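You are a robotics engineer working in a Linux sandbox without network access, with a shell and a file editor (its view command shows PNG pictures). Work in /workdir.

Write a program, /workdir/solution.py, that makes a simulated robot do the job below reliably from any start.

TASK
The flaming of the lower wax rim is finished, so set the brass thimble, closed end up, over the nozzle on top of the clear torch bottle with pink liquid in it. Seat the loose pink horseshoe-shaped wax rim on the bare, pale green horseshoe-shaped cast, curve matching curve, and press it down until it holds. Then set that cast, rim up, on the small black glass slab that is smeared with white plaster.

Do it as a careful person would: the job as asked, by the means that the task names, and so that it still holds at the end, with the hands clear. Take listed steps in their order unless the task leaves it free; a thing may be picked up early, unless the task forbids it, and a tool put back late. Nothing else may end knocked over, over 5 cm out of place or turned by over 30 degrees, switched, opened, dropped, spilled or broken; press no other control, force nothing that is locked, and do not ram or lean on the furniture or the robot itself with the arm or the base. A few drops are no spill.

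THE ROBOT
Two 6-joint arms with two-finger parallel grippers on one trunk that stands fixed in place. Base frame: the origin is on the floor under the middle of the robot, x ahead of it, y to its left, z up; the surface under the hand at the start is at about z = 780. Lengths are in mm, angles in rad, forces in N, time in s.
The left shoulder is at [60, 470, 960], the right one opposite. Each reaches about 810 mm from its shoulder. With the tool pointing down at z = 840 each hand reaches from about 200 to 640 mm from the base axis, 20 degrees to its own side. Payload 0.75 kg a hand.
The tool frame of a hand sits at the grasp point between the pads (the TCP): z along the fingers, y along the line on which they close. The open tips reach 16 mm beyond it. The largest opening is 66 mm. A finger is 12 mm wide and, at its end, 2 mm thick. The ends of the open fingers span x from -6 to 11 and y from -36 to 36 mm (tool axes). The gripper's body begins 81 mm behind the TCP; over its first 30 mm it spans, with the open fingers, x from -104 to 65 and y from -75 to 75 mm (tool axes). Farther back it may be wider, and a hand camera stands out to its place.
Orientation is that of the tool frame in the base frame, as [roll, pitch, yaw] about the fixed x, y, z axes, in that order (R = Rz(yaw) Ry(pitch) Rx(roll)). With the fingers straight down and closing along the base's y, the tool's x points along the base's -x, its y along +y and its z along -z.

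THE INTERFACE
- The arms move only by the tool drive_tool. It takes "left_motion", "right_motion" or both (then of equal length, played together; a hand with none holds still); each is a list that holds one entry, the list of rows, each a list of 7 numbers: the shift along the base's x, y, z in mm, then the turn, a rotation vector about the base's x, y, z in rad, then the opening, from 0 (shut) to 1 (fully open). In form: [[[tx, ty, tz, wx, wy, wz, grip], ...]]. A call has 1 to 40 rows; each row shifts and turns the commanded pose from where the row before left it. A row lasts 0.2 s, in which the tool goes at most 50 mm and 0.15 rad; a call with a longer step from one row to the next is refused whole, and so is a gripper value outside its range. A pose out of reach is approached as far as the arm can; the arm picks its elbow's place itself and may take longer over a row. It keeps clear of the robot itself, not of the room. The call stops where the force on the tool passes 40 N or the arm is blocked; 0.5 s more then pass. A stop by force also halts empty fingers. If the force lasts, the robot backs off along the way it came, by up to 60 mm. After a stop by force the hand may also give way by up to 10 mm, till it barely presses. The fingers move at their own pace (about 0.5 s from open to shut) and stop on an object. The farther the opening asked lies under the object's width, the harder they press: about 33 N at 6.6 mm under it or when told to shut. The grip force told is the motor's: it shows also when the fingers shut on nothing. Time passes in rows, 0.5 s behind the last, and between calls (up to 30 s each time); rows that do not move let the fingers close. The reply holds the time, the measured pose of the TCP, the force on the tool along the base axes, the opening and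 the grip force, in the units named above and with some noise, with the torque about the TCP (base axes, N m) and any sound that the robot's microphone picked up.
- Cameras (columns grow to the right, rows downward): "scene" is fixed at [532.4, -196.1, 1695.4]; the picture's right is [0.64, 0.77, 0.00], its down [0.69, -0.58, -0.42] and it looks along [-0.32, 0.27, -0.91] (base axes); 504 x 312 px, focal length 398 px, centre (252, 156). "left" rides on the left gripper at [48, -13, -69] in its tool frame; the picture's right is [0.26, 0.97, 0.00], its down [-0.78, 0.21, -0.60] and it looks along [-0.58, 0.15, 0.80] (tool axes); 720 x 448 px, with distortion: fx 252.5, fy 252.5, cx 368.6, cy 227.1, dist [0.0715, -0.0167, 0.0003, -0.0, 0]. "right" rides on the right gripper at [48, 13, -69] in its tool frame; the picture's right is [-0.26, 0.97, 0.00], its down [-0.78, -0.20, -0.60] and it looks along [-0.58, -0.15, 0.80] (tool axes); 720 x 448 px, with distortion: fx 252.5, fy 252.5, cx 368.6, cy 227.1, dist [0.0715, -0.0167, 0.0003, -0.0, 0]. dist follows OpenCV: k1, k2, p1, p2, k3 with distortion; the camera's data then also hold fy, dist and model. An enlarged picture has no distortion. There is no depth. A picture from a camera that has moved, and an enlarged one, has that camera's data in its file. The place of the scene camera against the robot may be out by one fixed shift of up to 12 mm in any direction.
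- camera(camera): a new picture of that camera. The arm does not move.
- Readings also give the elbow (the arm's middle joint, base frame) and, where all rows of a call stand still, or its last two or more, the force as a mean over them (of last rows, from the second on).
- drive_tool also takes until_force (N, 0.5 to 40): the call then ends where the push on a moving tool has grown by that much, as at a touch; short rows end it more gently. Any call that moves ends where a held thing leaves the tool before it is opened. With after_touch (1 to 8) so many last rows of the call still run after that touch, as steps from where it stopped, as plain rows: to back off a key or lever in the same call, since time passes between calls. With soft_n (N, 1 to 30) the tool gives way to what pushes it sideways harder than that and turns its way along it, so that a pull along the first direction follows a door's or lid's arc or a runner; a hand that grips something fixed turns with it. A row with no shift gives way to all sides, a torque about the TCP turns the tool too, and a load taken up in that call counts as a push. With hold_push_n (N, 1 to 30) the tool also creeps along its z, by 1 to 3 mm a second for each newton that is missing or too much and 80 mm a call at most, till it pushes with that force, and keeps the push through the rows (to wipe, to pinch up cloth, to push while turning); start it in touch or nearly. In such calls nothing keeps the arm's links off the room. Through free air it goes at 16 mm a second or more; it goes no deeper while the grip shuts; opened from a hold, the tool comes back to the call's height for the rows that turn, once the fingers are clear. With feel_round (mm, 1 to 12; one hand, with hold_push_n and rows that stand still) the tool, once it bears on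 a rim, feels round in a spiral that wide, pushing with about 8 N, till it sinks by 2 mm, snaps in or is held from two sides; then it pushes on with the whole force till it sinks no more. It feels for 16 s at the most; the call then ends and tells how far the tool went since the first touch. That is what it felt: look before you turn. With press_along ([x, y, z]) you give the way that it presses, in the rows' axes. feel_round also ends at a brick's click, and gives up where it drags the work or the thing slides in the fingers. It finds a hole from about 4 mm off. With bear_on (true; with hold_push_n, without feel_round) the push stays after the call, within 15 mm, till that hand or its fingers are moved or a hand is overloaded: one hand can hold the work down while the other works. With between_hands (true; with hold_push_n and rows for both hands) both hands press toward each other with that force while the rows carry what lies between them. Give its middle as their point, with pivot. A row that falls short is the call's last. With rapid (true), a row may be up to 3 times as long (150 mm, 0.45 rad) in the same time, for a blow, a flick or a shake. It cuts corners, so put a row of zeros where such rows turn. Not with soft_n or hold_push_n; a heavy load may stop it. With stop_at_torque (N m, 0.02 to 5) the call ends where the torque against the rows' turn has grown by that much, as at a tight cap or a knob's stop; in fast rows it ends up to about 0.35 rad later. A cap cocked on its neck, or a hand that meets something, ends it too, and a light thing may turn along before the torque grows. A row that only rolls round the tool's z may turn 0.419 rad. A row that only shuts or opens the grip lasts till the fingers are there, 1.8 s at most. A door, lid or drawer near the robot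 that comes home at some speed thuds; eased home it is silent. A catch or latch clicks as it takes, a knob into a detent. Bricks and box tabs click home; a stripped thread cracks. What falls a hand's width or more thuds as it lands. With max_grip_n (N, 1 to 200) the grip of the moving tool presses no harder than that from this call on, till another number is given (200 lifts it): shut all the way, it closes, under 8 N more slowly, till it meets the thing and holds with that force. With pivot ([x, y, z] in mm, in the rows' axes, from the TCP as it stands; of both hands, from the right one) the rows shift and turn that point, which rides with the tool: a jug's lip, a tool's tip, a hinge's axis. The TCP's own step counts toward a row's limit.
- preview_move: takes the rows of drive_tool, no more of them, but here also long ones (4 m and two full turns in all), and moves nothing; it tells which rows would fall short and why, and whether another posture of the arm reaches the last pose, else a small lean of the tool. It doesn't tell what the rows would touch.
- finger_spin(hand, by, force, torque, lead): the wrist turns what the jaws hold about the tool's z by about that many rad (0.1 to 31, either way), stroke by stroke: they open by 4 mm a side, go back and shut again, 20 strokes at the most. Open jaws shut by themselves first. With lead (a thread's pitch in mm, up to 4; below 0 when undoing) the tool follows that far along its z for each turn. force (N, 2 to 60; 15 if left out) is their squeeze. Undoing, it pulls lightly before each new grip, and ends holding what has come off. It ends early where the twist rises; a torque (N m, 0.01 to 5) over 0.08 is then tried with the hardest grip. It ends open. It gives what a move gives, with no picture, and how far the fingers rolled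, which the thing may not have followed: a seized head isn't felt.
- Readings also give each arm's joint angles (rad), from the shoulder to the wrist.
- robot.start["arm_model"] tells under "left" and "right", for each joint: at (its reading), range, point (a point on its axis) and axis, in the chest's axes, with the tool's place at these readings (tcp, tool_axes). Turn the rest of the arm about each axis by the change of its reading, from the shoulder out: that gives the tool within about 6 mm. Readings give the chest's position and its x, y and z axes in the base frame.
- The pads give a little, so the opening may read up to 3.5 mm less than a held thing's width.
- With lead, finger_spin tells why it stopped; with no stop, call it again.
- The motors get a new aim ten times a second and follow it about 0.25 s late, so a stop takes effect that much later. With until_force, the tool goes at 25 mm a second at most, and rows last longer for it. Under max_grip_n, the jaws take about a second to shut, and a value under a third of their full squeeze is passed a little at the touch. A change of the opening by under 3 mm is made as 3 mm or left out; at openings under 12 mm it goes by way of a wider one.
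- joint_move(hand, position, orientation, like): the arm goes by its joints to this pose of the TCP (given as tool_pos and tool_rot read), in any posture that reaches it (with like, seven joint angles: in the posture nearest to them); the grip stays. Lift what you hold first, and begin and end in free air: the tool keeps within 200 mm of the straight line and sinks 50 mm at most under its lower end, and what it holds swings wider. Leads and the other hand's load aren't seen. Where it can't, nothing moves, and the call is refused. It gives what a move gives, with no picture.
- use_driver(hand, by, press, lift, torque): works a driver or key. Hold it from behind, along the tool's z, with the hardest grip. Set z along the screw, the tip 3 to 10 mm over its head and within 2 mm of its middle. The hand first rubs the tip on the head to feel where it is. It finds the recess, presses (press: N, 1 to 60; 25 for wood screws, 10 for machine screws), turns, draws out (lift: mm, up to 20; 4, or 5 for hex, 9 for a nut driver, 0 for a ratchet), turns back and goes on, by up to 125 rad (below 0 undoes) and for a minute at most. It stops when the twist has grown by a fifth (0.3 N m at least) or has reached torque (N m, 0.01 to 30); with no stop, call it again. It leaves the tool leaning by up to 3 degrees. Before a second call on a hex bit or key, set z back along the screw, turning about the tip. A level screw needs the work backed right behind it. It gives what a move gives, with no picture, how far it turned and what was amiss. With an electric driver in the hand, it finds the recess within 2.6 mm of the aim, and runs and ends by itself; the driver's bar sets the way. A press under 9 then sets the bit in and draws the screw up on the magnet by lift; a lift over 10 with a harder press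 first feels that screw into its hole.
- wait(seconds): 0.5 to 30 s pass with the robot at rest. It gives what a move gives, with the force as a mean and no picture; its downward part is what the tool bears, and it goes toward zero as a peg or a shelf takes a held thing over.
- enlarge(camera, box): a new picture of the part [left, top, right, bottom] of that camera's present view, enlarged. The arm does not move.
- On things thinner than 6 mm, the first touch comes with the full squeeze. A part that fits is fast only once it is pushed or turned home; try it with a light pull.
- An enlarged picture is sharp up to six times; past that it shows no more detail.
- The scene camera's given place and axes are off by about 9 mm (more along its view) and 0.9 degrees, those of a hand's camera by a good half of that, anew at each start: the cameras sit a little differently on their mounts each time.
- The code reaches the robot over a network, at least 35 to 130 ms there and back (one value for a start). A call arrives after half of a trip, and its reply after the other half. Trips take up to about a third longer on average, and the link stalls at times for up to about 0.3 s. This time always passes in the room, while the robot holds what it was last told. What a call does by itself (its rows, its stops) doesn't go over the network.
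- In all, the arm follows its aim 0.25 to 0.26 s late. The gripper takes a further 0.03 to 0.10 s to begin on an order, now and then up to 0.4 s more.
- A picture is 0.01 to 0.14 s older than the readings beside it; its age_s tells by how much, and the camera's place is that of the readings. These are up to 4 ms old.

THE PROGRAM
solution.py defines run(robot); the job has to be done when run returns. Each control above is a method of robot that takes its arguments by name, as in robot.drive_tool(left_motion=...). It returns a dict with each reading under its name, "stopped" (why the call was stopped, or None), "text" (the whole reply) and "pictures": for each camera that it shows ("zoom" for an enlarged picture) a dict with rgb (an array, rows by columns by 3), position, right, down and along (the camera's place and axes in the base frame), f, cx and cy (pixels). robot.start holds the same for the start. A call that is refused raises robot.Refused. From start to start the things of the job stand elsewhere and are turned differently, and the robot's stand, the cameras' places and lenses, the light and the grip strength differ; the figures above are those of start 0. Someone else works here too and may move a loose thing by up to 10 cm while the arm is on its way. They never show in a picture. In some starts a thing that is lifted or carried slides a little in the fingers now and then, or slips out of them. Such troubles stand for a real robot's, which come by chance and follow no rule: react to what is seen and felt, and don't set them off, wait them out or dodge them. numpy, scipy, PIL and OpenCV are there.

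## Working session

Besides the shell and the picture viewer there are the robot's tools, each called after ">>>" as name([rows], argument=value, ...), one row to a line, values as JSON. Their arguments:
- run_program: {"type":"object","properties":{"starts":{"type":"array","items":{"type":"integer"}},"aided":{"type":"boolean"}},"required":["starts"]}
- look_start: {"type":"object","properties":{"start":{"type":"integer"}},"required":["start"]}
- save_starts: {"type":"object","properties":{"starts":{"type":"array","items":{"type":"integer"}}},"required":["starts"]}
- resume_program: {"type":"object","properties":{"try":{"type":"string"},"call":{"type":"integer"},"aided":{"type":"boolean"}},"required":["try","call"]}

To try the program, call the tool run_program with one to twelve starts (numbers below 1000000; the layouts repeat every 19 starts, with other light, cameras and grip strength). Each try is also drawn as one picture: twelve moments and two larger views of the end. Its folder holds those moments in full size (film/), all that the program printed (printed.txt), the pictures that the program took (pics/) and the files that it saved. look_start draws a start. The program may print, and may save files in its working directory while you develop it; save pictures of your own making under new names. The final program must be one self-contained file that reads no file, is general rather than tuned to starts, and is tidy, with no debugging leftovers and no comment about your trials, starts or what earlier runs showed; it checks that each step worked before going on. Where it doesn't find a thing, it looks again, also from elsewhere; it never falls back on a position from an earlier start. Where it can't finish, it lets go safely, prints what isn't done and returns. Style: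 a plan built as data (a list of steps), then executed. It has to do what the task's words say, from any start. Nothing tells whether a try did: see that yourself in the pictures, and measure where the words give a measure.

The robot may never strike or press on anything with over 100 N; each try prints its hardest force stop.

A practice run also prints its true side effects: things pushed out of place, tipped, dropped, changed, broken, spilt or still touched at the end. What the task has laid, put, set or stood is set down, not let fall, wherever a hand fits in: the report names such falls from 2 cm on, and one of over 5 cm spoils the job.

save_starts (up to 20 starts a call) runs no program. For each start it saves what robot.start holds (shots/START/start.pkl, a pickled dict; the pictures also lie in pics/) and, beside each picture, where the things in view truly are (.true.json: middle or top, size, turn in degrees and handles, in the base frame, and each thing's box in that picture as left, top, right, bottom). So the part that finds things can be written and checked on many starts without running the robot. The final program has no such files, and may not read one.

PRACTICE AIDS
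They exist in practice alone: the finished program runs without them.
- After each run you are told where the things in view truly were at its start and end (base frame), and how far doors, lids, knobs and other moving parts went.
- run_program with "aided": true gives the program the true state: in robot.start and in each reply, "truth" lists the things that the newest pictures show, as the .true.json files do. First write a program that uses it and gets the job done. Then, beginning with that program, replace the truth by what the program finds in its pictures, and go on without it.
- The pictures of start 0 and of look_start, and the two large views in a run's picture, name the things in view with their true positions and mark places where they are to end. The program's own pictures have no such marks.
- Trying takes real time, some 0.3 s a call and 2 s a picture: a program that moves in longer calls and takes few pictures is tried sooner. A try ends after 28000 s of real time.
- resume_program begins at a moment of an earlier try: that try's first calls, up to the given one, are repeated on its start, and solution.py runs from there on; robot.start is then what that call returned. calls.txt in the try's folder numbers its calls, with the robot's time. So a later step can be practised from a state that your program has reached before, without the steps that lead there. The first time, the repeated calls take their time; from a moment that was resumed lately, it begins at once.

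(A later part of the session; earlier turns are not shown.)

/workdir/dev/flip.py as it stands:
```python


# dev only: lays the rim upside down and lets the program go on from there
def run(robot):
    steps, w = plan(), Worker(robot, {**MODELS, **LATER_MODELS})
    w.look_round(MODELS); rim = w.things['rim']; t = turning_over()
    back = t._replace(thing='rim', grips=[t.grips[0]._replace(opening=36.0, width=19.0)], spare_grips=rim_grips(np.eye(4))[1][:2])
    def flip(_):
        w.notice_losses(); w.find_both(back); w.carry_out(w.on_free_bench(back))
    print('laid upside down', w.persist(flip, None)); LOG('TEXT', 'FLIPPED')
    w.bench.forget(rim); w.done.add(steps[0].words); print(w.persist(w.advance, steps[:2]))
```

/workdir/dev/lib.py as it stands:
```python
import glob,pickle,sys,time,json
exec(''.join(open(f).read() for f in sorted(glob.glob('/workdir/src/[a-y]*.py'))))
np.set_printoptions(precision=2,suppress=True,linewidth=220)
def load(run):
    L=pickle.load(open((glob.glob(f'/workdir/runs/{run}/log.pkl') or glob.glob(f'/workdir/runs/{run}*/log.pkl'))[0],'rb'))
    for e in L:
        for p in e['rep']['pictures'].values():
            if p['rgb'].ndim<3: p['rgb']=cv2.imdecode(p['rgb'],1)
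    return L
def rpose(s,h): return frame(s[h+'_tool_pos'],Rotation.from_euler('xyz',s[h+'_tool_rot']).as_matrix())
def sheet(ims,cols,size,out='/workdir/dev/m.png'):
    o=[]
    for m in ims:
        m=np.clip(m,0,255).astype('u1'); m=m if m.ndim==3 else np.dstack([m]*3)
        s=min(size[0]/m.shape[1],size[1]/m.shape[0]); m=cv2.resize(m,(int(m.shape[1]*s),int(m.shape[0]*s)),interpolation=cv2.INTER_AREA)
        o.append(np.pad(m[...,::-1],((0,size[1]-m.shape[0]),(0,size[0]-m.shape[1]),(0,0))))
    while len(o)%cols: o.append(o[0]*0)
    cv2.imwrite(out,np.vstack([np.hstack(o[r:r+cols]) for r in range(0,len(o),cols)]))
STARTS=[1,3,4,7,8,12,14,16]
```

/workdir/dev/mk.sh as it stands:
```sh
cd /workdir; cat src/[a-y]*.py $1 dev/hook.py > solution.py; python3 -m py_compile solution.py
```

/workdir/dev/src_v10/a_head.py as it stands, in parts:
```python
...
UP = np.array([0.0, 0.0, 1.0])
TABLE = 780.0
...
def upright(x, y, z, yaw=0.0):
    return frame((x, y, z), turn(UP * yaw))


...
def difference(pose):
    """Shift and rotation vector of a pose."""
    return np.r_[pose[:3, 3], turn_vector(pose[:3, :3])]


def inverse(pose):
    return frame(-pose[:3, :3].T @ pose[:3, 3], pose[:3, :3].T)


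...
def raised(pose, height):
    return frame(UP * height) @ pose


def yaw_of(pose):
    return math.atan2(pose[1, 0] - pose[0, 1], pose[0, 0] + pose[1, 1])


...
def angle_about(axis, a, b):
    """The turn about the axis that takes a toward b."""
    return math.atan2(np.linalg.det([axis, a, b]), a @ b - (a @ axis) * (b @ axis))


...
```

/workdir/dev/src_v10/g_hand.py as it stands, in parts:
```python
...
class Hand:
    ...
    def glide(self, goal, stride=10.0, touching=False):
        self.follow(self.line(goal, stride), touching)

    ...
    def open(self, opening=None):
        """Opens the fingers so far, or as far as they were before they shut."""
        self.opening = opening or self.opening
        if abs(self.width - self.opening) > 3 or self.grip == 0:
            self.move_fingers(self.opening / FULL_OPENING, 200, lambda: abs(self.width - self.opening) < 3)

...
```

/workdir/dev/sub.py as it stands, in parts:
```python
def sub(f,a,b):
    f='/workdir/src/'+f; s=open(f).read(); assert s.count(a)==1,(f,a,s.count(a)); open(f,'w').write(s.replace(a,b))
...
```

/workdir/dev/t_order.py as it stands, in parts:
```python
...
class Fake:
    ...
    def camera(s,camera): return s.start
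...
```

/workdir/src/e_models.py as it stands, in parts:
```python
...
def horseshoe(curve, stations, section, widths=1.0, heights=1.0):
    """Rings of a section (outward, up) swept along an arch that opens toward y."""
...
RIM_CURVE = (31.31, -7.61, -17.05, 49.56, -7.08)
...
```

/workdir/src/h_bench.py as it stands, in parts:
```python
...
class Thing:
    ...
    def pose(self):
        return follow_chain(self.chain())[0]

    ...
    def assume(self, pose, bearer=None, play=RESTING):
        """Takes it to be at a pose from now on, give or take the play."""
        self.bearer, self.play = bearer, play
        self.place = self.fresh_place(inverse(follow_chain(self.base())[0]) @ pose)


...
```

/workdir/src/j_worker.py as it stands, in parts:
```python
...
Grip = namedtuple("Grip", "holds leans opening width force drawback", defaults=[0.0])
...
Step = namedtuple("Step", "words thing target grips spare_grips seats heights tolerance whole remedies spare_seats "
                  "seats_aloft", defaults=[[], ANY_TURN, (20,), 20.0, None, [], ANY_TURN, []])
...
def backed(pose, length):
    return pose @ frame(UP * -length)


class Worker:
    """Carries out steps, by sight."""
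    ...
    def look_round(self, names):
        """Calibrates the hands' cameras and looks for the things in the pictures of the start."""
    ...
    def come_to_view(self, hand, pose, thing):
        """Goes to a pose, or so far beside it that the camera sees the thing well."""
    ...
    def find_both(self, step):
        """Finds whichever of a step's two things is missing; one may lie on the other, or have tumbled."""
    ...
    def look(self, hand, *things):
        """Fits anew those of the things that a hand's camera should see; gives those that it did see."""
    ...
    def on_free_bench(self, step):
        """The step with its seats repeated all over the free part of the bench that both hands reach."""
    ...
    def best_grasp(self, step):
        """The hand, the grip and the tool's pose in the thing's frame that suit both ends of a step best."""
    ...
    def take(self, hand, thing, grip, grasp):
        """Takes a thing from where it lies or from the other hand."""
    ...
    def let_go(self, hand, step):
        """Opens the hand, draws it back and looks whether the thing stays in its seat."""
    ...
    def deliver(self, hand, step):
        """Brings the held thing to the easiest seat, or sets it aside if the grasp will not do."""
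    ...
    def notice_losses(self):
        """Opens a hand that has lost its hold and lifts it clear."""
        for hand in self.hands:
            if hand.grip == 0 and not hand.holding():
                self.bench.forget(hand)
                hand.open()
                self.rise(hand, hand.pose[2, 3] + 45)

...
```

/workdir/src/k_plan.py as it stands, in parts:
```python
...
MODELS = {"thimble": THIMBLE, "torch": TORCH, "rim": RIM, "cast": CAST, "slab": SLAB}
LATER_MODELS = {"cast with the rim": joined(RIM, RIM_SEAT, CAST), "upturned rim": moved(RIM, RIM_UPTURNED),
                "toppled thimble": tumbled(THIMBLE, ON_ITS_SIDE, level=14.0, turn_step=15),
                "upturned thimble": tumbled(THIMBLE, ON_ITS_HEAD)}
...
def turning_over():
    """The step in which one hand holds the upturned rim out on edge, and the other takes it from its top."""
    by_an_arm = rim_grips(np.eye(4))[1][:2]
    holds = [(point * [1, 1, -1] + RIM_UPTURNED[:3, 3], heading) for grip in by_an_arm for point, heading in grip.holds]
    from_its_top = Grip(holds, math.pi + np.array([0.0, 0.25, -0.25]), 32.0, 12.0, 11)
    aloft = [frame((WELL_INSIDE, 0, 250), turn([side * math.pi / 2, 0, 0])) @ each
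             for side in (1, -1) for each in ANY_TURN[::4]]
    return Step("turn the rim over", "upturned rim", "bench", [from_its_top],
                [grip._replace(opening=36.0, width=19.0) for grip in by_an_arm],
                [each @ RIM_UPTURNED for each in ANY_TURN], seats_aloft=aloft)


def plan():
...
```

```bash
cd /workdir/dev; sed -i "s/TN = {/TN = {'upturned rim': 'lower wax rim', /; s/mid = {/mid = {'upturned rim': 10.4, /" hook.py; for s in 17 10; do awk '/width/{k=1} k' ../runs/047_start$s/dev.txt | head -34 | cut -c1-210; echo; done
```

```text
[14] width 10.70 6.70
[15] follow left 3 [  0.1 -28.6 -15.9  14.1  52.1 -28.4] [ 0.1 10.7 -2.9 -1.8  4.9 -0.8] [-0.1  1.5 -5.5]
[16] accept v019 rim left merit 1.00 con 0.00 ag 1.00 len 346 sur 0.51 at [343.  -29.7 811. ] yaw -89.3 tilt 0.8 rel [25.5 16.9 14.9] miss [ 0.2 -0.4  0.4 -0.4 -0.   1.2]
[16] route left 824.85 0 20.23 100.00
[17] follow left 22 [-417.  -636.5  717.3 1840.4 -361.2   -1.8] [  4.6  -1.1 -21.8 -52.   -5.3  46.5] [ 1.4 -1.9  4. ]
[18] accept v020 rim left merit 1.00 con 0.00 ag 1.00 len 344 sur 4.72 at [ 346.     8.6 1033.7] yaw 0.3 tilt 87.6 rel [25.2 16.8 14.7] miss [ 0.3 -0.3  0.7  1.2 -0.3  1.8]
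[18] grasp 1.58 ('right', 36.0, array([ -3.3,  55.8, -11.4]))
[18] view rim [0. 0. 0.] 424.86
[18] route right 1054.78 0 100.00 32.30
[19] follow right 24 [  -71.9   610.4    23.9  1726.5  -562.2 -2039.5] [  0.3   8.5  10.4  -8.6 -10.2  13.5] [-0.6 -1.4 -9.6]
[20] accept v021 rim right merit 0.95 con 0.00 ag 0.95 len 363 sur 2.90 at [ 348.7   10.5 1033.6] yaw 0.8 tilt 87.3 rel [25.2 16.7 14.6] miss [ 0.4 -0.4  0.8  1.5 -0.4  1.8]
[22] follow right 5 [  78.3   83.3 -107.9   73.3  -27.6  -36. ] [-0.1  0.6  7.  -2.6  1.  -1.3] [-1.4 -1.  -3. ]
[23] accept v022 rim right merit 0.92 con 0.00 ag 0.92 len 259 sur 1.62 at [ 348.9   10.6 1033.7] yaw 0.9 tilt 87.1 rel [25.2 16.7 14.6] miss [ 0.4 -0.3  0.8  1.6 -0.5  1.8]
[23] align [-4.  -1.1 -0.4  0.  -0.5 -0.3]
[24] follow right 1 [-2.5  1.1 -7.2  0.4  5.2  2.1] [-0.4  1.8 -0.1 -2.4  2.6  2.4] [-0.3 -0.  -0.8]
[25] accept v023 rim right merit 0.94 con 0.00 ag 0.94 len 270 sur 0.98 at [ 349.    10.8 1033.7] yaw 1.0 tilt 87.0 rel [25.2 16.7 14.6] miss [ 0.4 -0.3  0.8  1.7 -0.5  1.8]
[25] align [-1.  -0.4 -0.1  0.1 -0.2 -0.2]
[26] follow right 4 [ 67.   61.8 -75.4  31.  -58.9  -0.3] [  2.1  -1.7  -0.9 -11.9  -4.5   7. ] [-1.2  0.2 -0.7]
[27] accept v024 rim right merit 0.84 con 0.74 ag 0.84 len 221 sur 1.43 at [ 349.5   11.  1033.9] yaw 1.1 tilt 86.9 rel [25.2 16.7 14.6] miss [ 0.4 -0.4  0.8  1.8 -0.5  1.8]
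[27] align [-1.6 -0.9 -0.9  0.  -0.5  0.1]
[29] width 13.10 8.80
[31] follow left 6 [ -91.9 -149.4  110.7  -47.1   89.3   29.2] [-2.8 -6.6  4.3 16.9  3.2 -4.1] [-0.4  0.7  3.4]
[32] follow right 3 [  1.  -30.2 -37.2 -56.  -16.8  92.9] [ 1.  13.7 -6.8  3.2 -0.7 -0.7] [ 1.7  2.1 -4. ]
[32] TROUBLE the right hand has lost its hold
[33] TEXT  ['heard: thud']
[34] follow right 4 [  -0.6  -56.4  -75.5 -112.2  -14.   176. ] [-0.7  9.5 -5.1  3.5  4.8 -1.7] [ 1.1  1.3 -2. ]
[37] candidate rim left 0.14 0.56 [ 566.8 -251.5]
[38] reject v025 rim left merit 0.19 con 0.51 ag 0.19 len 210
[38] candidate rim scene 0.13 0.66 [ 588.9 -266.3]
[38] candidate rim scene 0.07 0.46 [288.4 -75.4]
[41] candidate rim left 0.15 0.58 [ 566.8 -251.5]
[42] reject v026 rim left merit 0.18 con 0.51 ag 0.18 len 213
[42] candidate rim scene 0.13 0.65 [ 588.9 -266.3]
[42] candidate rim scene 0.07 0.46 [288.4 -75.4]

[15] width 10.40 11.80
[16] follow left 3 [ -0.5 -36.6 -10.2  16.8  49.3 -28.4] [-0.5  7.8  0.7 -7.6  0.6  7.4] [ 0.7  1.6 -4. ]
[17] accept v019 rim left merit 1.00 con 0.00 ag 1.00 len 342 sur 0.48 at [349.9  22.  812. ] yaw -88.7 tilt 0.5 rel [24.1 16.7 15.4] miss [ 0.3 -0.5  0.3 -0.4 -0.2  1.2]
[17] route left 825.73 0 21.44 100.00
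[18] follow left 22 [-371.2 -484.6  423.3 1877.7 -219.8  -30.7] [  2.7  -3.5 -14.9 -55.9 -10.6  55.4] [1.7 0.2 1.6]
[19] accept v020 rim left merit 1.00 con 0.00 ag 1.00 len 341 sur 1.82 at [ 346.7   10.2 1031.5] yaw 0.3 tilt 88.7 rel [24.1 16.8 15.4] miss [ 0.3 -0.5  0.3 -0.2 -0.2  1.4]
[19] grasp 2.44 ('right', 36.0, array([ -3.3,  55.5, -12.5]))
[19] view rim [0. 0. 0.] 463.68
[19] route right 1056.62 0 100.00 32.22
[20] follow right 20 [ -55.2  592.9   35.2 1678.8 -620.9 1151.4] [  8.8  -9.2  21.3 -31.3 -45.5  39.4] [ -3.1  -2.2 -12.6]
[21] accept v021 rim right merit 0.93 con 0.78 ag 0.93 len 370 sur 3.07 at [ 347.5   10.2 1031.4] yaw 0.9 tilt 88.4 rel [24.  16.8 15.6] miss [ 0.3 -0.3  0.1  0.  -0.2  1.6]
[23] follow right 4 [ 63.5  88.8 -91.2  92.8 -19.1 -59.5] [-1.9  2.8  2.  -5.5  6.2  0.2] [-0.8 -0.7 -2. ]
[24] accept v022 rim right merit 0.92 con 0.00 ag 0.92 len 342 sur 1.58 at [ 347.6   10.2 1031.5] yaw 1.2 tilt 88.4 rel [24.  16.8 15.7] miss [ 0.3 -0.2 -0.   0.1 -0.4  1.6]
[24] align [ 2.7  0.5 -0.1 -0.2  0.3  0.1]
[25] follow right 4 [ 65.9  64.8 -70.8  44.9 -53.1 -11.9] [  1.    1.7   5.3   1.9   2.4 -11.2] [-1.3 -0.3 -2.3]
[26] accept v023 rim right merit 0.89 con 0.00 ag 0.89 len 315 sur 1.27 at [ 347.5   10.  1031.7] yaw 1.3 tilt 88.4 rel [24.  16.8 15.8] miss [ 0.3 -0.2 -0.1  0.1 -0.5  1.6]
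[26] align [ 2.7  0.4 -0.4 -0.   0.1  0.4]
[27] follow right 1 [-1.1  3.6 -6.5 -8.7 -2.2 23.5] [ 0.2  5.9 -1.6 -5.  -2.   9.7] [ 0.4  0.4 -3.2]
[28] accept v024 rim right merit 0.87 con 0.00 ag 0.87 len 316 sur 1.39 at [ 347.7   10.  1031.7] yaw 1.5 tilt 88.4 rel [24.  16.8 15.8] miss [ 0.4 -0.2 -0.1  0.2 -0.6  1.6]
[28] align [ 3.1 -1.  -0.9  0.2  0.3 -0.5]
[29] follow right 1 [-0.9 -2.6 -1.2 -0.1 -0.4 -1.7] [ 0.3  1.6  0.1 -0.5 -5.6  3. ] [ 0.8  0.1 -1.5]
[30] accept v025 rim right merit 0.89 con 0.00 ag 0.89 len 310 sur 1.05 at [ 347.9   10.1 1031.8] yaw 1.6 tilt 88.4 rel [24.  16.8 15.9] miss [ 0.4 -0.2 -0.1  0.1 -0.6  1.6]
[30] align [ 1.5 -0.8 -0.3  0.3  0.2 -0.2]
[32] width 13.60 9.60
[34] follow left 6 [ -88.4 -142.6  101.1  -48.5   87.7   27.2] [ 0.8 -0.2 -3.8 15.3  0.9 -6.1] [ 0.4 -1.6  3.4]
[35] follow right 3 [  0.1 -37.6 -36.3 -64.6 -12.9  96.1] [ 0.1  6.5 -5.8 -3.4  2.3  0.8] [ 0.5  1.1 -1.3]
[35] TROUBLE the right hand has lost its hold
[36] TEXT  ['heard: thud']
[37] follow right 4 [  -0.2  -60.1  -75.  -115.8  -11.6  181.3] [-0.2  5.4 -3.   2.3  4.1  0.9] [ 0.3  0.8 -0.8]
[40] candidate rim left 0.22 0.75 [307.8 -38.3]
[41] accept v026 rim left merit 0.79 con 0.47 ag 0.79 len 108 sur 1.27 at [302.5 -41.2 793.1] yaw -41.6 tilt 5.8
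[41] reject v027 rim right merit 0.61 con 0.72 ag 0.61 len 351
[41] accept v028 rim scene merit 0.47 con 0.00 ag 0.47 len 567 sur 2.02 at [300.7 -39.2 795.5] yaw -41.1 tilt 4.9
[41] route left 1048.02 0 20.50 100.00
```

```bash
cd /workdir/dev; python3 - <<'E'
from lib import *
for r,a in (('047_start17',27),('047_start10',30)):
    L=load(r); print([(e['rep']['right_grip_width'],e['rep']['right_finger_force']) for e in L[a:a+8] if 'right_grip_width' in e['rep']])
E
cat > /tmp/e.py <<'E'
import sys; sys.path.insert(0,'/workdir/dev')
from sub import *
sub('k_plan.py','''[from_its_top],
                [grip._replace(opening=36.0, width=19.0) for grip in by_an_arm],
''','''[from_its_top], by_an_arm,
''')
E
python3 /tmp/e.py; sed -i "s/, grips=\[t.grips.*$/)/" flip.py; bash mk.sh dev/flip.py
```

```text
[(13.8, 3.7), (13.1, 8.8), (11.9, 10.0), (10.4, 11.9), (10.4, 12.6), (36.4, 0.1), (36.4, 0.1)]
[(14.2, 5.8), (13.6, 9.6), (12.2, 10.0), (10.4, 9.8), (10.4, 9.7), (35.4, 0.1), (35.4, 0.0)]
```

>>> run_program(starts=[17,10])

```text
start 17: the program ran to its end; ended at 605 s after 351 calls; force stops 0; side effects: none; picture: runs/048_start17/film.png
truly, at the start (base frame, mm): tall snuffing thimble middle [267.0, -206.0, 797.0], turned -113.0 degrees; torch head middle [467.0, -126.0, 916.0], turned -41.0 degrees; lower jaw cast middle [326.0, 81.0, 791.0], turned -128.0 degrees; mixing slab middle [508.0, 73.0, 782.0], turned 105.0 degrees; lower wax rim middle [344.0, -30.0, 790.0], turned -90.0 degrees; alcohol torch middle [467.0, -126.0, 843.0], turned -41.0 degrees; plaster lump middle [475.0, 99.0, 789.0], turned 108.0 degrees; hot rim plate middle [570.0, -184.0, 789.0], turned -87.0 degrees
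truly, at the end (base frame, mm): tall snuffing thimble middle [267.0, -206.0, 797.0], turned -113.0 degrees; torch head middle [467.0, -126.0, 916.0], turned -41.0 degrees; lower jaw cast middle [328.0, 83.0, 791.0], turned -130.0 degrees; mixing slab middle [508.0, 73.0, 782.0], turned 105.0 degrees; lower wax rim middle [324.0, 86.0, 804.0], turned -129.0 degrees; alcohol torch middle [467.0, -126.0, 843.0], turned -41.0 degrees; sponge middle [555.0, -400.0, 796.0]; plaster lump middle [475.0, 99.0, 789.0], turned 108.0 degrees
truly, parts that move: tooth box lid turns from 0 (shut) to 170 (open) degrees: -0 at the start, -0 to -0 on the way, -0 at the end; top drawer slides from 0 (shut) to 320 (open) mm: 0 at the start, 0 to 0 on the way, 0 at the end; tooth box lid turns from 0 (shut) to 170 (open) degrees: -0 at the start, -0 to -0 on the way, -0 at the end; tooth box lid turns from 0 (shut) to 170 (open) degrees: -0 at the start, -0 to -0 on the way, -0 at the end; tooth box lid turns from 0 (shut) to 170 (open) degrees: -0 at the start, -0 to -0 on the way, -0 at the end; tooth box lid turns from 0 (shut) to 170 (open) degrees: -0 at the start, -0 to -0 on the way, -0 at the end; pliers handle turns from 0 (shut) to -22 (open) degrees: 0 at the start, 0 to 0 on the way, 0 at the end
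the right hand has lost its hold
the rim is not where it was
the rim is not where it was
the rim is not where it was
the rim is not where it was
the rim is not where it was
the rim is not where it was
the rim is not where it was
the rim is not where it was
the rim is not where it was
the rim is not where it was
the rim is not where it was
the rim is not where it was
the rim is not where it was
the rim is not where it was
the rim is not where it was
the rim is not where it was
the rim is not where it was
the rim is not where it was
the rim is not where it was
the rim is not where it was
the rim is not where it was
the rim is not where it was
the rim is not where it was
laid upside down False
stopped in row 17 (left hand): the held thing left the tool; the commanded pose is now the measured one
the rim had tumbled
True

start 10: the program ran to its end; ended at 276 s after 166 calls; force stops 0; side effects: none; picture: runs/048_start10/film.png
truly, at the start (base frame, mm): tall snuffing thimble middle [372.0, -84.0, 797.0], turned 132.0 degrees; torch head middle [401.0, -193.0, 916.0], turned 62.0 degrees; lower jaw cast middle [318.0, 251.0, 791.0], turned -13.0 degrees; mixing slab middle [469.0, 158.0, 782.0], turned 137.0 degrees; plaster lump middle [427.0, 163.0, 789.0], turned 140.0 degrees; lower wax rim middle [344.0, 20.0, 790.0], turned -90.0 degrees; alcohol torch middle [401.0, -193.0, 843.0], turned 62.0 degrees; hot rim plate middle [570.0, -134.0, 789.0], turned -87.0 degrees
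truly, at the end (base frame, mm): tall snuffing thimble middle [372.0, -84.0, 797.0], turned 132.0 degrees; torch head middle [401.0, -193.0, 916.0], turned 62.0 degrees; lower jaw cast middle [317.0, 252.0, 791.0], turned -13.0 degrees; mixing slab middle [469.0, 158.0, 782.0], turned 137.0 degrees; lower wax rim middle [316.0, 247.0, 804.0], turned -14.0 degrees; alcohol torch middle [401.0, -193.0, 843.0], turned 62.0 degrees; plaster lump middle [427.0, 163.0, 789.0], turned 140.0 degrees; sponge middle [555.0, -350.0, 796.0]
truly, parts that move: tooth box lid turns from 0 (shut) to 170 (open) degrees: -0 at the start, -0 to -0 on the way, -0 at the end; dial turns from 0 (shut) to 355 (open) degrees: 0 at the start, 0 to 0 on the way, 0 at the end; tooth box lid turns from 0 (shut) to 170 (open) degrees: -0 at the start, -0 to -0 on the way, -0 at the end; tooth box lid turns from 0 (shut) to 170 (open) degrees: -0 at the start, -0 to -0 on the way, -0 at the end; tooth box lid turns from 0 (shut) to 170 (open) degrees: -0 at the start, -0 to -0 on the way, -0 at the end; pliers handle turns from 0 (shut) to -22 (open) degrees: 0 at the start, 0 to 0 on the way, 0 at the end
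laid upside down True
stopped in row 3 (left hand): the held thing left the tool; the commanded pose is now the measured one
stopped in row 3 (left hand): the held thing left the tool; the commanded pose is now the measured one
the rim had tumbled
True
```

```bash
cd /workdir; for s in 17 10; do echo == $s; grep -v -E "follow|route|candidate|not where|view " runs/048_start$s/dev.txt | awk -v s=$s '/FLIPPED/{k=1} k' | grep -E -B1 -A1 "width|STOP|forms|grasp" | grep -v "^--" | cut -c1-200 | head -44; done
```

```text
== 17
[245] accept v133 upturned rim scene merit 0.56 con 0.56 ag 0.56 len 535 sur 4.67 at [331.5 -68.7 790.3] yaw -176.6 tilt 0.1
[248] forms {'rim': 0.68, 'upturned rim': 1.0}
[248] accept v134 upturned rim right merit 1.00 con 0.00 ag 1.00 len 370 sur 0.20 at [326.9 -70.6 789.4] yaw -176.2 tilt 1.0
[248] grasp 3.25 ('left', 32.0, array([  6.3, -23.2, -51.7]))
[251] accept v135 upturned rim left merit 0.94 con 0.00 ag 0.94 len 343 sur 3.05 at [328.6 -69.8 789.3] yaw -176.2 tilt 0.5
[255] align [-1.7 -0.6 -0.4 -0.  -0.2  0.1]
[256] width 14.50 7.10
[258] accept v138 upturned rim left merit 0.68 con 0.00 ag 0.68 len 303 sur 5.17 at [331.6 -68.2 811.3] yaw -179.7 tilt 7.4 rel [ 25.6 -15.6  16.6] miss [-1.4 -0.6 -2.   0.7  7.  -3.5]
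[259] STOP stopped in row 17 (left hand): the held thing left the tool; the commanded pose is now the measured one [319.5 -42.  919.6]
[259] TROUBLE stopped in row 17 (left hand): the held thing left the tool; the commanded pose is now the measured one
[265] reject v141 upturned rim scene merit 0.39 con 0.00 ag 0.39 len 561
[268] forms {'rim': 0.63, 'upturned rim': 0.93}
[268] accept v142 upturned rim right merit 0.93 con 0.00 ag 0.93 len 345 sur 0.70 at [268.7   6.1 789.1] yaw 25.5 tilt 0.6
[268] grasp 4.08 ('right', 32.0, array([-18.7,  24.8, -47.8]))
[270] accept v143 upturned rim right merit 0.93 con 0.00 ag 0.93 len 371 sur 2.50 at [268.1   5.3 789.4] yaw 25.2 tilt 0.8
[276] align [-0.7  0.6  0.4  0.2  0.1  0.2]
[278] width 14.00 9.20
[280] accept v147 upturned rim right merit 0.69 con 0.00 ag 0.69 len 254 sur 2.52 at [269.5   7.5 813. ] yaw 26.1 tilt 6.0 rel [ 25.2 -17.2  16.1] miss [-0.4  1.9 -2.   4.9  3.   1.2]
[283] accept v148 upturned rim right merit 0.80 con 0.00 ag 0.80 len 269 sur 6.16 at [ 346.8  -10.3 1030.5] yaw 174.9 tilt 90.3 rel [ 26.4 -15.9  16.1] miss [-1.  -1.3 -0.5 -0.8  4.  -1. ]
[283] grasp 2.37 ('left', 32.0, array([ -1.3, -55.4,  13.4]))
[285] accept v149 upturned rim left merit 0.84 con 0.00 ag 0.84 len 239 sur 3.65 at [ 344.7  -10.1 1030.8] yaw 172.5 tilt 89.8 rel [ 26.2 -15.9  16.1] miss [-1.  -1.2 -0.5 -0.4  4.5 -2.5]
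[295] align [ 0.3  0.5 -1.5 -0.1  0.9  0. ]
[297] width 10.20 12.30
[301] accept v155 upturned rim left merit 0.80 con 0.00 ag 0.80 len 128 sur 1.06 at [ 347.8  -14.9 1059.7] yaw 160.0 tilt 96.9 rel [-18.7  17.4  10.1] miss [-0.5 -0.8  1.   0.4 -0.6  0.9]
[317] accept v162 rim scene merit 0.48 con 0.57 ag 0.48 len 521 sur 3.69 at [387.  -36.7 789.3] yaw -1.7 tilt 3.2
[320] forms {'rim': 0.99, 'upturned rim': 0.83}
[320] accept v163 rim right merit 0.99 con 0.00 ag 0.99 len 372 sur 0.44 at [386.2 -36.4 790.7] yaw -3.0 tilt 0.5
[320] grasp 0.91 ('left', 66.0, array([ -0.5, -17.8, -54.2]))
[323] accept v164 rim left merit 0.88 con 0.00 ag 0.88 len 283 sur 1.45 at [386.9 -36.6 790.1] yaw -2.6 tilt 0.4
[328] align [-1.5  0.1  2.3 -0.   0.3  0.1]
[329] width 52.80 10.90
[331] accept v167 rim left merit 0.84 con 0.00 ag 0.84 len 225 sur 0.47 at [389.7 -37.9 813.3] yaw -2.8 tilt 1.1 rel [-12.3   0.   34.4] miss [ 0.  -0.9 -0.3 -0.9 -0.5 -0.7]
== 10
[51] accept v033 upturned rim scene merit 0.46 con 0.42 ag 0.46 len 571 sur 4.06 at [390.5  40.1 790.4] yaw -39.6 tilt 0.1
[54] forms {'rim': 0.73, 'upturned rim': 1.0}
[54] accept v034 upturned rim left merit 1.00 con 0.00 ag 1.00 len 326 sur 0.15 at [390.2  37.  791.1] yaw -39.9 tilt 0.8
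[54] grasp 3.28 ('left', 32.0, array([-10.7, -20.3, -52.2]))
[56] accept v035 upturned rim left merit 1.00 con 0.00 ag 1.00 len 470 sur 2.71 at [390.4  37.4 790.7] yaw -39.7 tilt 1.0
[60] align [-0.1  0.7  1.3 -0.  -0.1 -0.1]
[62] width 14.20 9.50
[63] STOP stopped in row 3 (left hand): the held thing left the tool; the commanded pose is now the measured one [385.8  69.6 828.5]
[63] TROUBLE stopped in row 3 (left hand): the held thing left the tool; the commanded pose is now the measured one
[69] reject v040 rim scene merit 0.48 con 0.44 ag 0.48 len 552
[71] forms {'rim': 0.75, 'upturned rim': 0.99}
[71] accept v041 upturned rim left merit 0.99 con 0.00 ag 0.99 len 418 sur 2.38 at [394.5  28.4 792.3] yaw -35.0 tilt 0.7
[71] grasp 3.28 ('left', 32.0, array([ -9. , -20.3, -52.5]))
[73] accept v042 upturned rim left merit 1.00 con 0.00 ag 1.00 len 387 sur 1.45 at [394.7  27.8 791.3] yaw -35.2 tilt 0.6
[77] align [-0.4  0.1  2.3  0.1 -0.2 -0.1]
[79] width 13.90 9.40
[80] STOP stopped in row 3 (left hand): the held thing left the tool; the commanded pose is now the measured one [388.   57.5 831.9]
[80] TROUBLE stopped in row 3 (left hand): the held thing left the tool; the commanded pose is now the measured one
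[86] reject v047 upturned rim scene merit 0.43 con 0.27 ag 0.43 len 519
[88] forms {'rim': 0.6, 'upturned rim': 0.94}
[88] accept v048 upturned rim left merit 0.94 con 0.00 ag 0.94 len 363 sur 0.16 at [399.2  22.5 789.9] yaw -63.1 tilt 0.7
[88] grasp 3.38 ('right', 32.0, array([ 18.5,  15.7, -51.6]))
[91] accept v049 upturned rim right merit 0.93 con 0.00 ag 0.93 len 366 sur 1.78 at [398.9  22.7 790.4] yaw -63.2 tilt 0.5
[95] align [-1.1  0.2 -0.1  0.5 -0.1 -0.2]
[97] width 14.20 9.20
[99] accept v052 upturned rim right merit 0.62 con 0.00 ag 0.62 len 281 sur 3.06 at [401.3  22.2 806.5] yaw -61.1 tilt 7.0 rel [ 25.6 -17.6  17.9] miss [ 0.1  1.7 -2.2  6.   3.2  2.3]
[101] accept v053 upturned rim right merit 0.71 con 0.00 ag 0.71 len 273 sur 2.61 at [ 344.6  -12.2 1023.5] yaw 176.3 tilt 89.4 rel [ 25.9 -17.1  17.6] miss [-0.3  1.2 -2.1  4.6  5.1  2.4]
[101] grasp 1.41 ('left', 32.0, array([ -6.1, -55.1, -13.1]))
[103] accept v054 upturned rim left merit 0.83 con 0.87 ag 0.83 len 371 sur 11.19 at [ 343.7  -12.6 1027.4] yaw 172.1 tilt 106.0 rel [ 31.8 -16.5  14.6] miss [  0.5  -6.6   0.7 -16.5   0.1  -3.2]
[109] align [-0.1  1.2 -0.5 -0.7  0.   0.1]
[111] width 10.40 11.20
[115] accept v058 upturned rim left merit 1.00 con 0.00 ag 1.00 len 323 sur 0.92 at [ 348.5  -14.8 1052.4] yaw 159.2 tilt 97.6 rel [ 19.6 -17.1   0.3] miss [-0.  -0.4  0.9 -0.2  0.9  1.2]
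[131] reject v065 upturned rim scene merit 0.40 con 0.32 ag 0.40 len 464
[133] forms {'rim': 1.0, 'upturned rim': 0.81}
[133] accept v066 rim left merit 1.00 con 0.00 ag 1.00 len 378 sur 2.38 at [347.1  80.1 790.7] yaw -135.6 tilt 0.8
[133] grasp 0.18 ('left', 66.0, array([  7.2,  -8. , -56. ]))
[135] accept v067 rim left merit 1.00 con 0.00 ag 1.00 len 418 sur 0.58 at [347.   80.  790.6] yaw -135.7 tilt 0.5
[140] align [-1.  -1.4  0.2  0.1 -0.   0.4]
[141] width 52.80 12.00
[143] accept v070 rim left merit 1.00 con 0.00 ag 1.00 len 375 sur 0.26 at [348.6  80.2 816. ] yaw -135.0 tilt 1.0 rel [20.1 -0.2 23.4] miss [ 0.2  0.7 -0.6  1.1 -0.2  0.3]
```

```bash
cd /workdir/dev; python3 - <<'E'
from lib import *
for r in ('048_start17','048_start10'):
    L=load(r); print(r)
    for h in ('left','right'):
        seq=[]; last=-9
        for i,e in enumerate(L):
            p=e['rep']
            if h+'_grip_width' in p and p[h+'_grip_width']<25:
                seq.append(('\n  ' if i-last>3 else '')+f"{i}:{p[h+'_grip_width']}/{p[h+'_finger_force']}"); last=i
        print(h,*seq)
E
```

```text
048_start17
left 
  14:10.7/6.8 15:10.4/13.3 17:9.8/12.2 19:9.8/11.9 21:9.8/11.2 22:9.8/12.1 24:9.8/11.7 26:9.8/11.8 
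  256:14.5/7.1 257:11.2/10.8 259:0.2/0.1 
  296:10.7/5.0 297:10.2/12.3 298:10.2/12.6 299:10.2/12.2 300:10.2/12.5 302:10.2/11.9 303:10.2/12.1 305:10.2/12.0 307:10.2/12.0 308:10.2/12.2
right 
  26:13.7/9.3 27:11.3/9.4 28:8.6/16.0 29:8.6/16.3 31:8.6/16.0 32:2.2/11.1 
  277:16.2/0.1 278:14.0/9.2 279:11.5/10.0 281:11.5/10.2 282:11.5/9.8 284:11.5/10.4 286:11.5/10.3 288:11.5/10.2 290:11.5/10.3 292:11.5/10.3 294:11.5/10.0 296:11.5/10.1 297:11.5/10.6
048_start10
left 
  14:11.3/0.7 15:10.4/11.8 16:10.1/11.2 18:10.1/11.7 20:10.1/11.3 22:10.1/10.4 23:10.1/10.7 25:10.1/10.6 27:10.1/10.9 29:10.1/11.0 31:10.1/11.7 
  61:14.8/1.6 62:14.2/9.5 63:0.0/7.7 
  78:14.5/1.6 79:13.9/9.4 80:0.0/8.8 
  110:14.2/0.3 111:10.4/11.2 112:10.4/11.6 113:10.4/11.6 114:10.4/11.6 116:10.4/11.3 117:10.4/11.4 119:10.4/11.2 121:10.4/10.9 122:10.1/10.5
right 
  31:14.2/8.2 32:12.2/9.1 33:10.4/9.9 34:10.4/10.3 36:10.4/9.5 37:10.4/9.9 39:10.4/9.4 41:11.3/13.4 42:11.9/9.7 
  96:14.8/3.2 97:14.2/9.2 98:11.3/11.5 100:11.3/11.4 102:11.3/11.2 104:11.3/11.1 106:11.3/11.4 108:11.3/11.3 110:11.3/11.1 111:11.3/11.4
```

```bash
cd /workdir/dev; grep FLIPPED ../runs/048_start10/dev.txt; cat > holds.py <<'E'


# dev only: compares holds on the upturned rim
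def resumed(robot):
    import pickle
    s = dict(pickle.load(open('/workdir/shots/10/start.pkl', 'rb'))) if 'arm_model' not in robot.start else dict(robot.start)
    s.update(robot.drive_tool(left_motion=[[[0, 0, 0, 0, 0, 0, 1]] * 5], right_motion=[[[0, 0, 25, 0, 0, 0, 1]] * 5]))
    s['pictures'] = {c: robot.camera(camera=c)['pictures'][c] for c in ('left', 'right', 'scene')}
    robot.start = s
def run(robot):
    resumed(robot)
    steps, w = plan(), Worker(robot, {**MODELS, **LATER_MODELS})
    w.look_round(['torch', 'cast', 'slab', 'thimble']); u = w.things['upturned rim']; sides = (math.pi / 2, -math.pi / 2); L = (0, .2, -.2, .4)
    def arm(s, z):
        wall = horseshoe(RIM_CURVE, (-s, s), [(0, z), (1, z)])
        return [(m, angle_about(UP, np.eye(3)[0], o - m) + side) for m, o in wall for side in sides]
    G = {'across15': Grip([((0, 18, 15.5), s) for s in sides], L, 66, 54, 11), 'across9': Grip([((0, 18, 9), s) for s in sides], L, 66, 54, 11),
         'bend15': Grip([((0, -15, 15.5), s) for s in (0, math.pi)], L, 40, 15, 11), 'bend9': Grip([((0, -15, 9), s) for s in (0, math.pi)], L, 40, 15, 11),
         'arm9': Grip(arm(.85, 9), L, 32, 12, 11), 'arm.65': Grip(arm(.65, 11), L, 32, 12, 11)}
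    def test(n):
        w.notice_losses(); st = Step('', 'upturned rim', 'bench', [G[n]]); w.find_both(st); st = w.on_free_bench(st)
        h, g, gr = w.best_grasp(st); w.come_to_view(h, backed(u.pose @ gr, 70), u); w.look(h, u)
        try: w.take(h, u, g, gr)
        finally: o = [n, h.side, h.width]; print(*o, end=' ')
        p = u.place.pose; u.assume(u.pose, h, (4, 4, 4, .2, .2, .2))
        h.glide(raised(h.pose, 15)); w.look(h, u); print(h.width, difference(u.place.pose @ inverse(p))[3:] * 57, end=' ')
        w.deliver(h, st); print(h.width, h.squeeze); w.let_go(h, st); u.assume(upright(*u.pose[:2, 3], TABLE, yaw_of(u.pose)))
    for n in list(G) * 2:
        try: test(n)
        except Trouble as e: print('!!', str(e)[:60])
E
bash mk.sh dev/holds.py
```

```text
[46] TEXT FLIPPED
```

>>> resume_program(try="048_start10", call=46)

```text
start 10: the program ran to its end; ended at 515 s after 278 calls; force stops 0; side effects: lower rim tipped; lower rim is still touched; picture: runs/049_start10/film.png
truly, at the start (base frame, mm): tall snuffing thimble middle [372.0, -84.0, 797.0], turned 132.0 degrees; torch head middle [401.0, -193.0, 916.0], turned 62.0 degrees; lower jaw cast middle [318.0, 251.0, 791.0], turned -13.0 degrees; mixing slab middle [469.0, 158.0, 782.0], turned 137.0 degrees; plaster lump middle [427.0, 163.0, 789.0], turned 140.0 degrees; lower wax rim middle [344.0, 20.0, 790.0], turned -90.0 degrees; alcohol torch middle [401.0, -193.0, 843.0], turned 62.0 degrees; hot rim plate middle [570.0, -134.0, 789.0], turned -87.0 degrees
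truly, at the end (base frame, mm): tall snuffing thimble middle [372.0, -87.0, 797.0], turned 133.0 degrees; torch head middle [401.0, -193.0, 916.0], turned 62.0 degrees; lower jaw cast middle [318.0, 251.0, 791.0], turned -13.0 degrees; mixing slab middle [469.0, 158.0, 782.0], turned 137.0 degrees; lower wax rim middle [532.0, -250.0, 868.0], turned -60.0 degrees; sponge middle [555.0, -350.0, 796.0]; alcohol torch middle [401.0, -193.0, 843.0], turned 62.0 degrees; hot rim plate middle [570.0, -134.0, 789.0], turned -87.0 degrees; curing box door middle [749.0, -273.0, 850.0], turned to 0.0 degrees (shut 0.0, open 115.0); start button middle [751.0, -358.0, 844.0], slid to -0.0 (shut 0.0, open 3.0); polishing paste bar middle [715.0, -395.0, 789.0], turned -78.0 degrees; kitchen scale middle [640.0, -525.0, 789.0], turned -90.0 degrees; blue work cloth middle [739.0, -50.0, 786.0], its own corners [[640.0, 13.0, 783.0], [635.0, -134.0, 786.0], [818.0, -150.0, 781.0], [819.0, 8.0, 785.0]], 95% lying open; light curing box middle [835.0, -285.0, 855.0], turned -90.0 degrees; plaster lump middle [427.0, 163.0, 789.0], turned 140.0 degrees; rag wheel middle [850.0, -451.0, 885.0], turned to 0.0 degrees (shut 0.0, open 360.0)
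truly, parts that move: tooth box lid turns from 0 (shut) to 170 (open) degrees: -0 at the start, -0 to -0 on the way, -0 at the end; dial turns from 0 (shut) to 355 (open) degrees: 0 at the start, 0 to 0 on the way, 0 at the end; tooth box lid turns from 0 (shut) to 170 (open) degrees: -0 at the start, -0 to -0 on the way, -0 at the end; tooth box lid turns from 0 (shut) to 170 (open) degrees: -0 at the start, -0 to -0 on the way, -0 at the end; tooth box lid turns from 0 (shut) to 170 (open) degrees: -0 at the start, -0 to -0 on the way, -0 at the end; pliers handle turns from 0 (shut) to -22 (open) degrees: 0 at the start, 0 to 0 on the way, 0 at the end; top drawer slides from 0 (shut) to 320 (open) mm: 0 at the start, 0 to 0 on the way, 0 at the end; curing box door turns from 0 (shut) to 115 (open) degrees: 0 at the start, 0 to 0 on the way, 0 at the end
across15 left 66.1 !! the upturned rim is not where it was
across9 left 60.0 59.7 [-0.2 -2.  -1.5] 59.7 9.7
bend15 left 17.1 13.9 [-13.7  -1.4   1.9] 13.9 8.6
bend9 left 18.0 14.8 [-9.9  2.9  5.8] 14.8 9.2
arm9 right 13.0 10.7 [-9.2 -1.5 -2.1] 10.7 13.5
arm.65 right 13.9 11.0 [-9.9 -1.8  3.1] 11.0 12.1
across15 right 63.5 !! the fingers missed the upturned rim
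!! the upturned rim is nowhere to be seen
!! the upturned rim is not where it was
!! the upturned rim is nowhere to be seen
!! the upturned rim is nowhere to be seen
!! the upturned rim is not where it was
```

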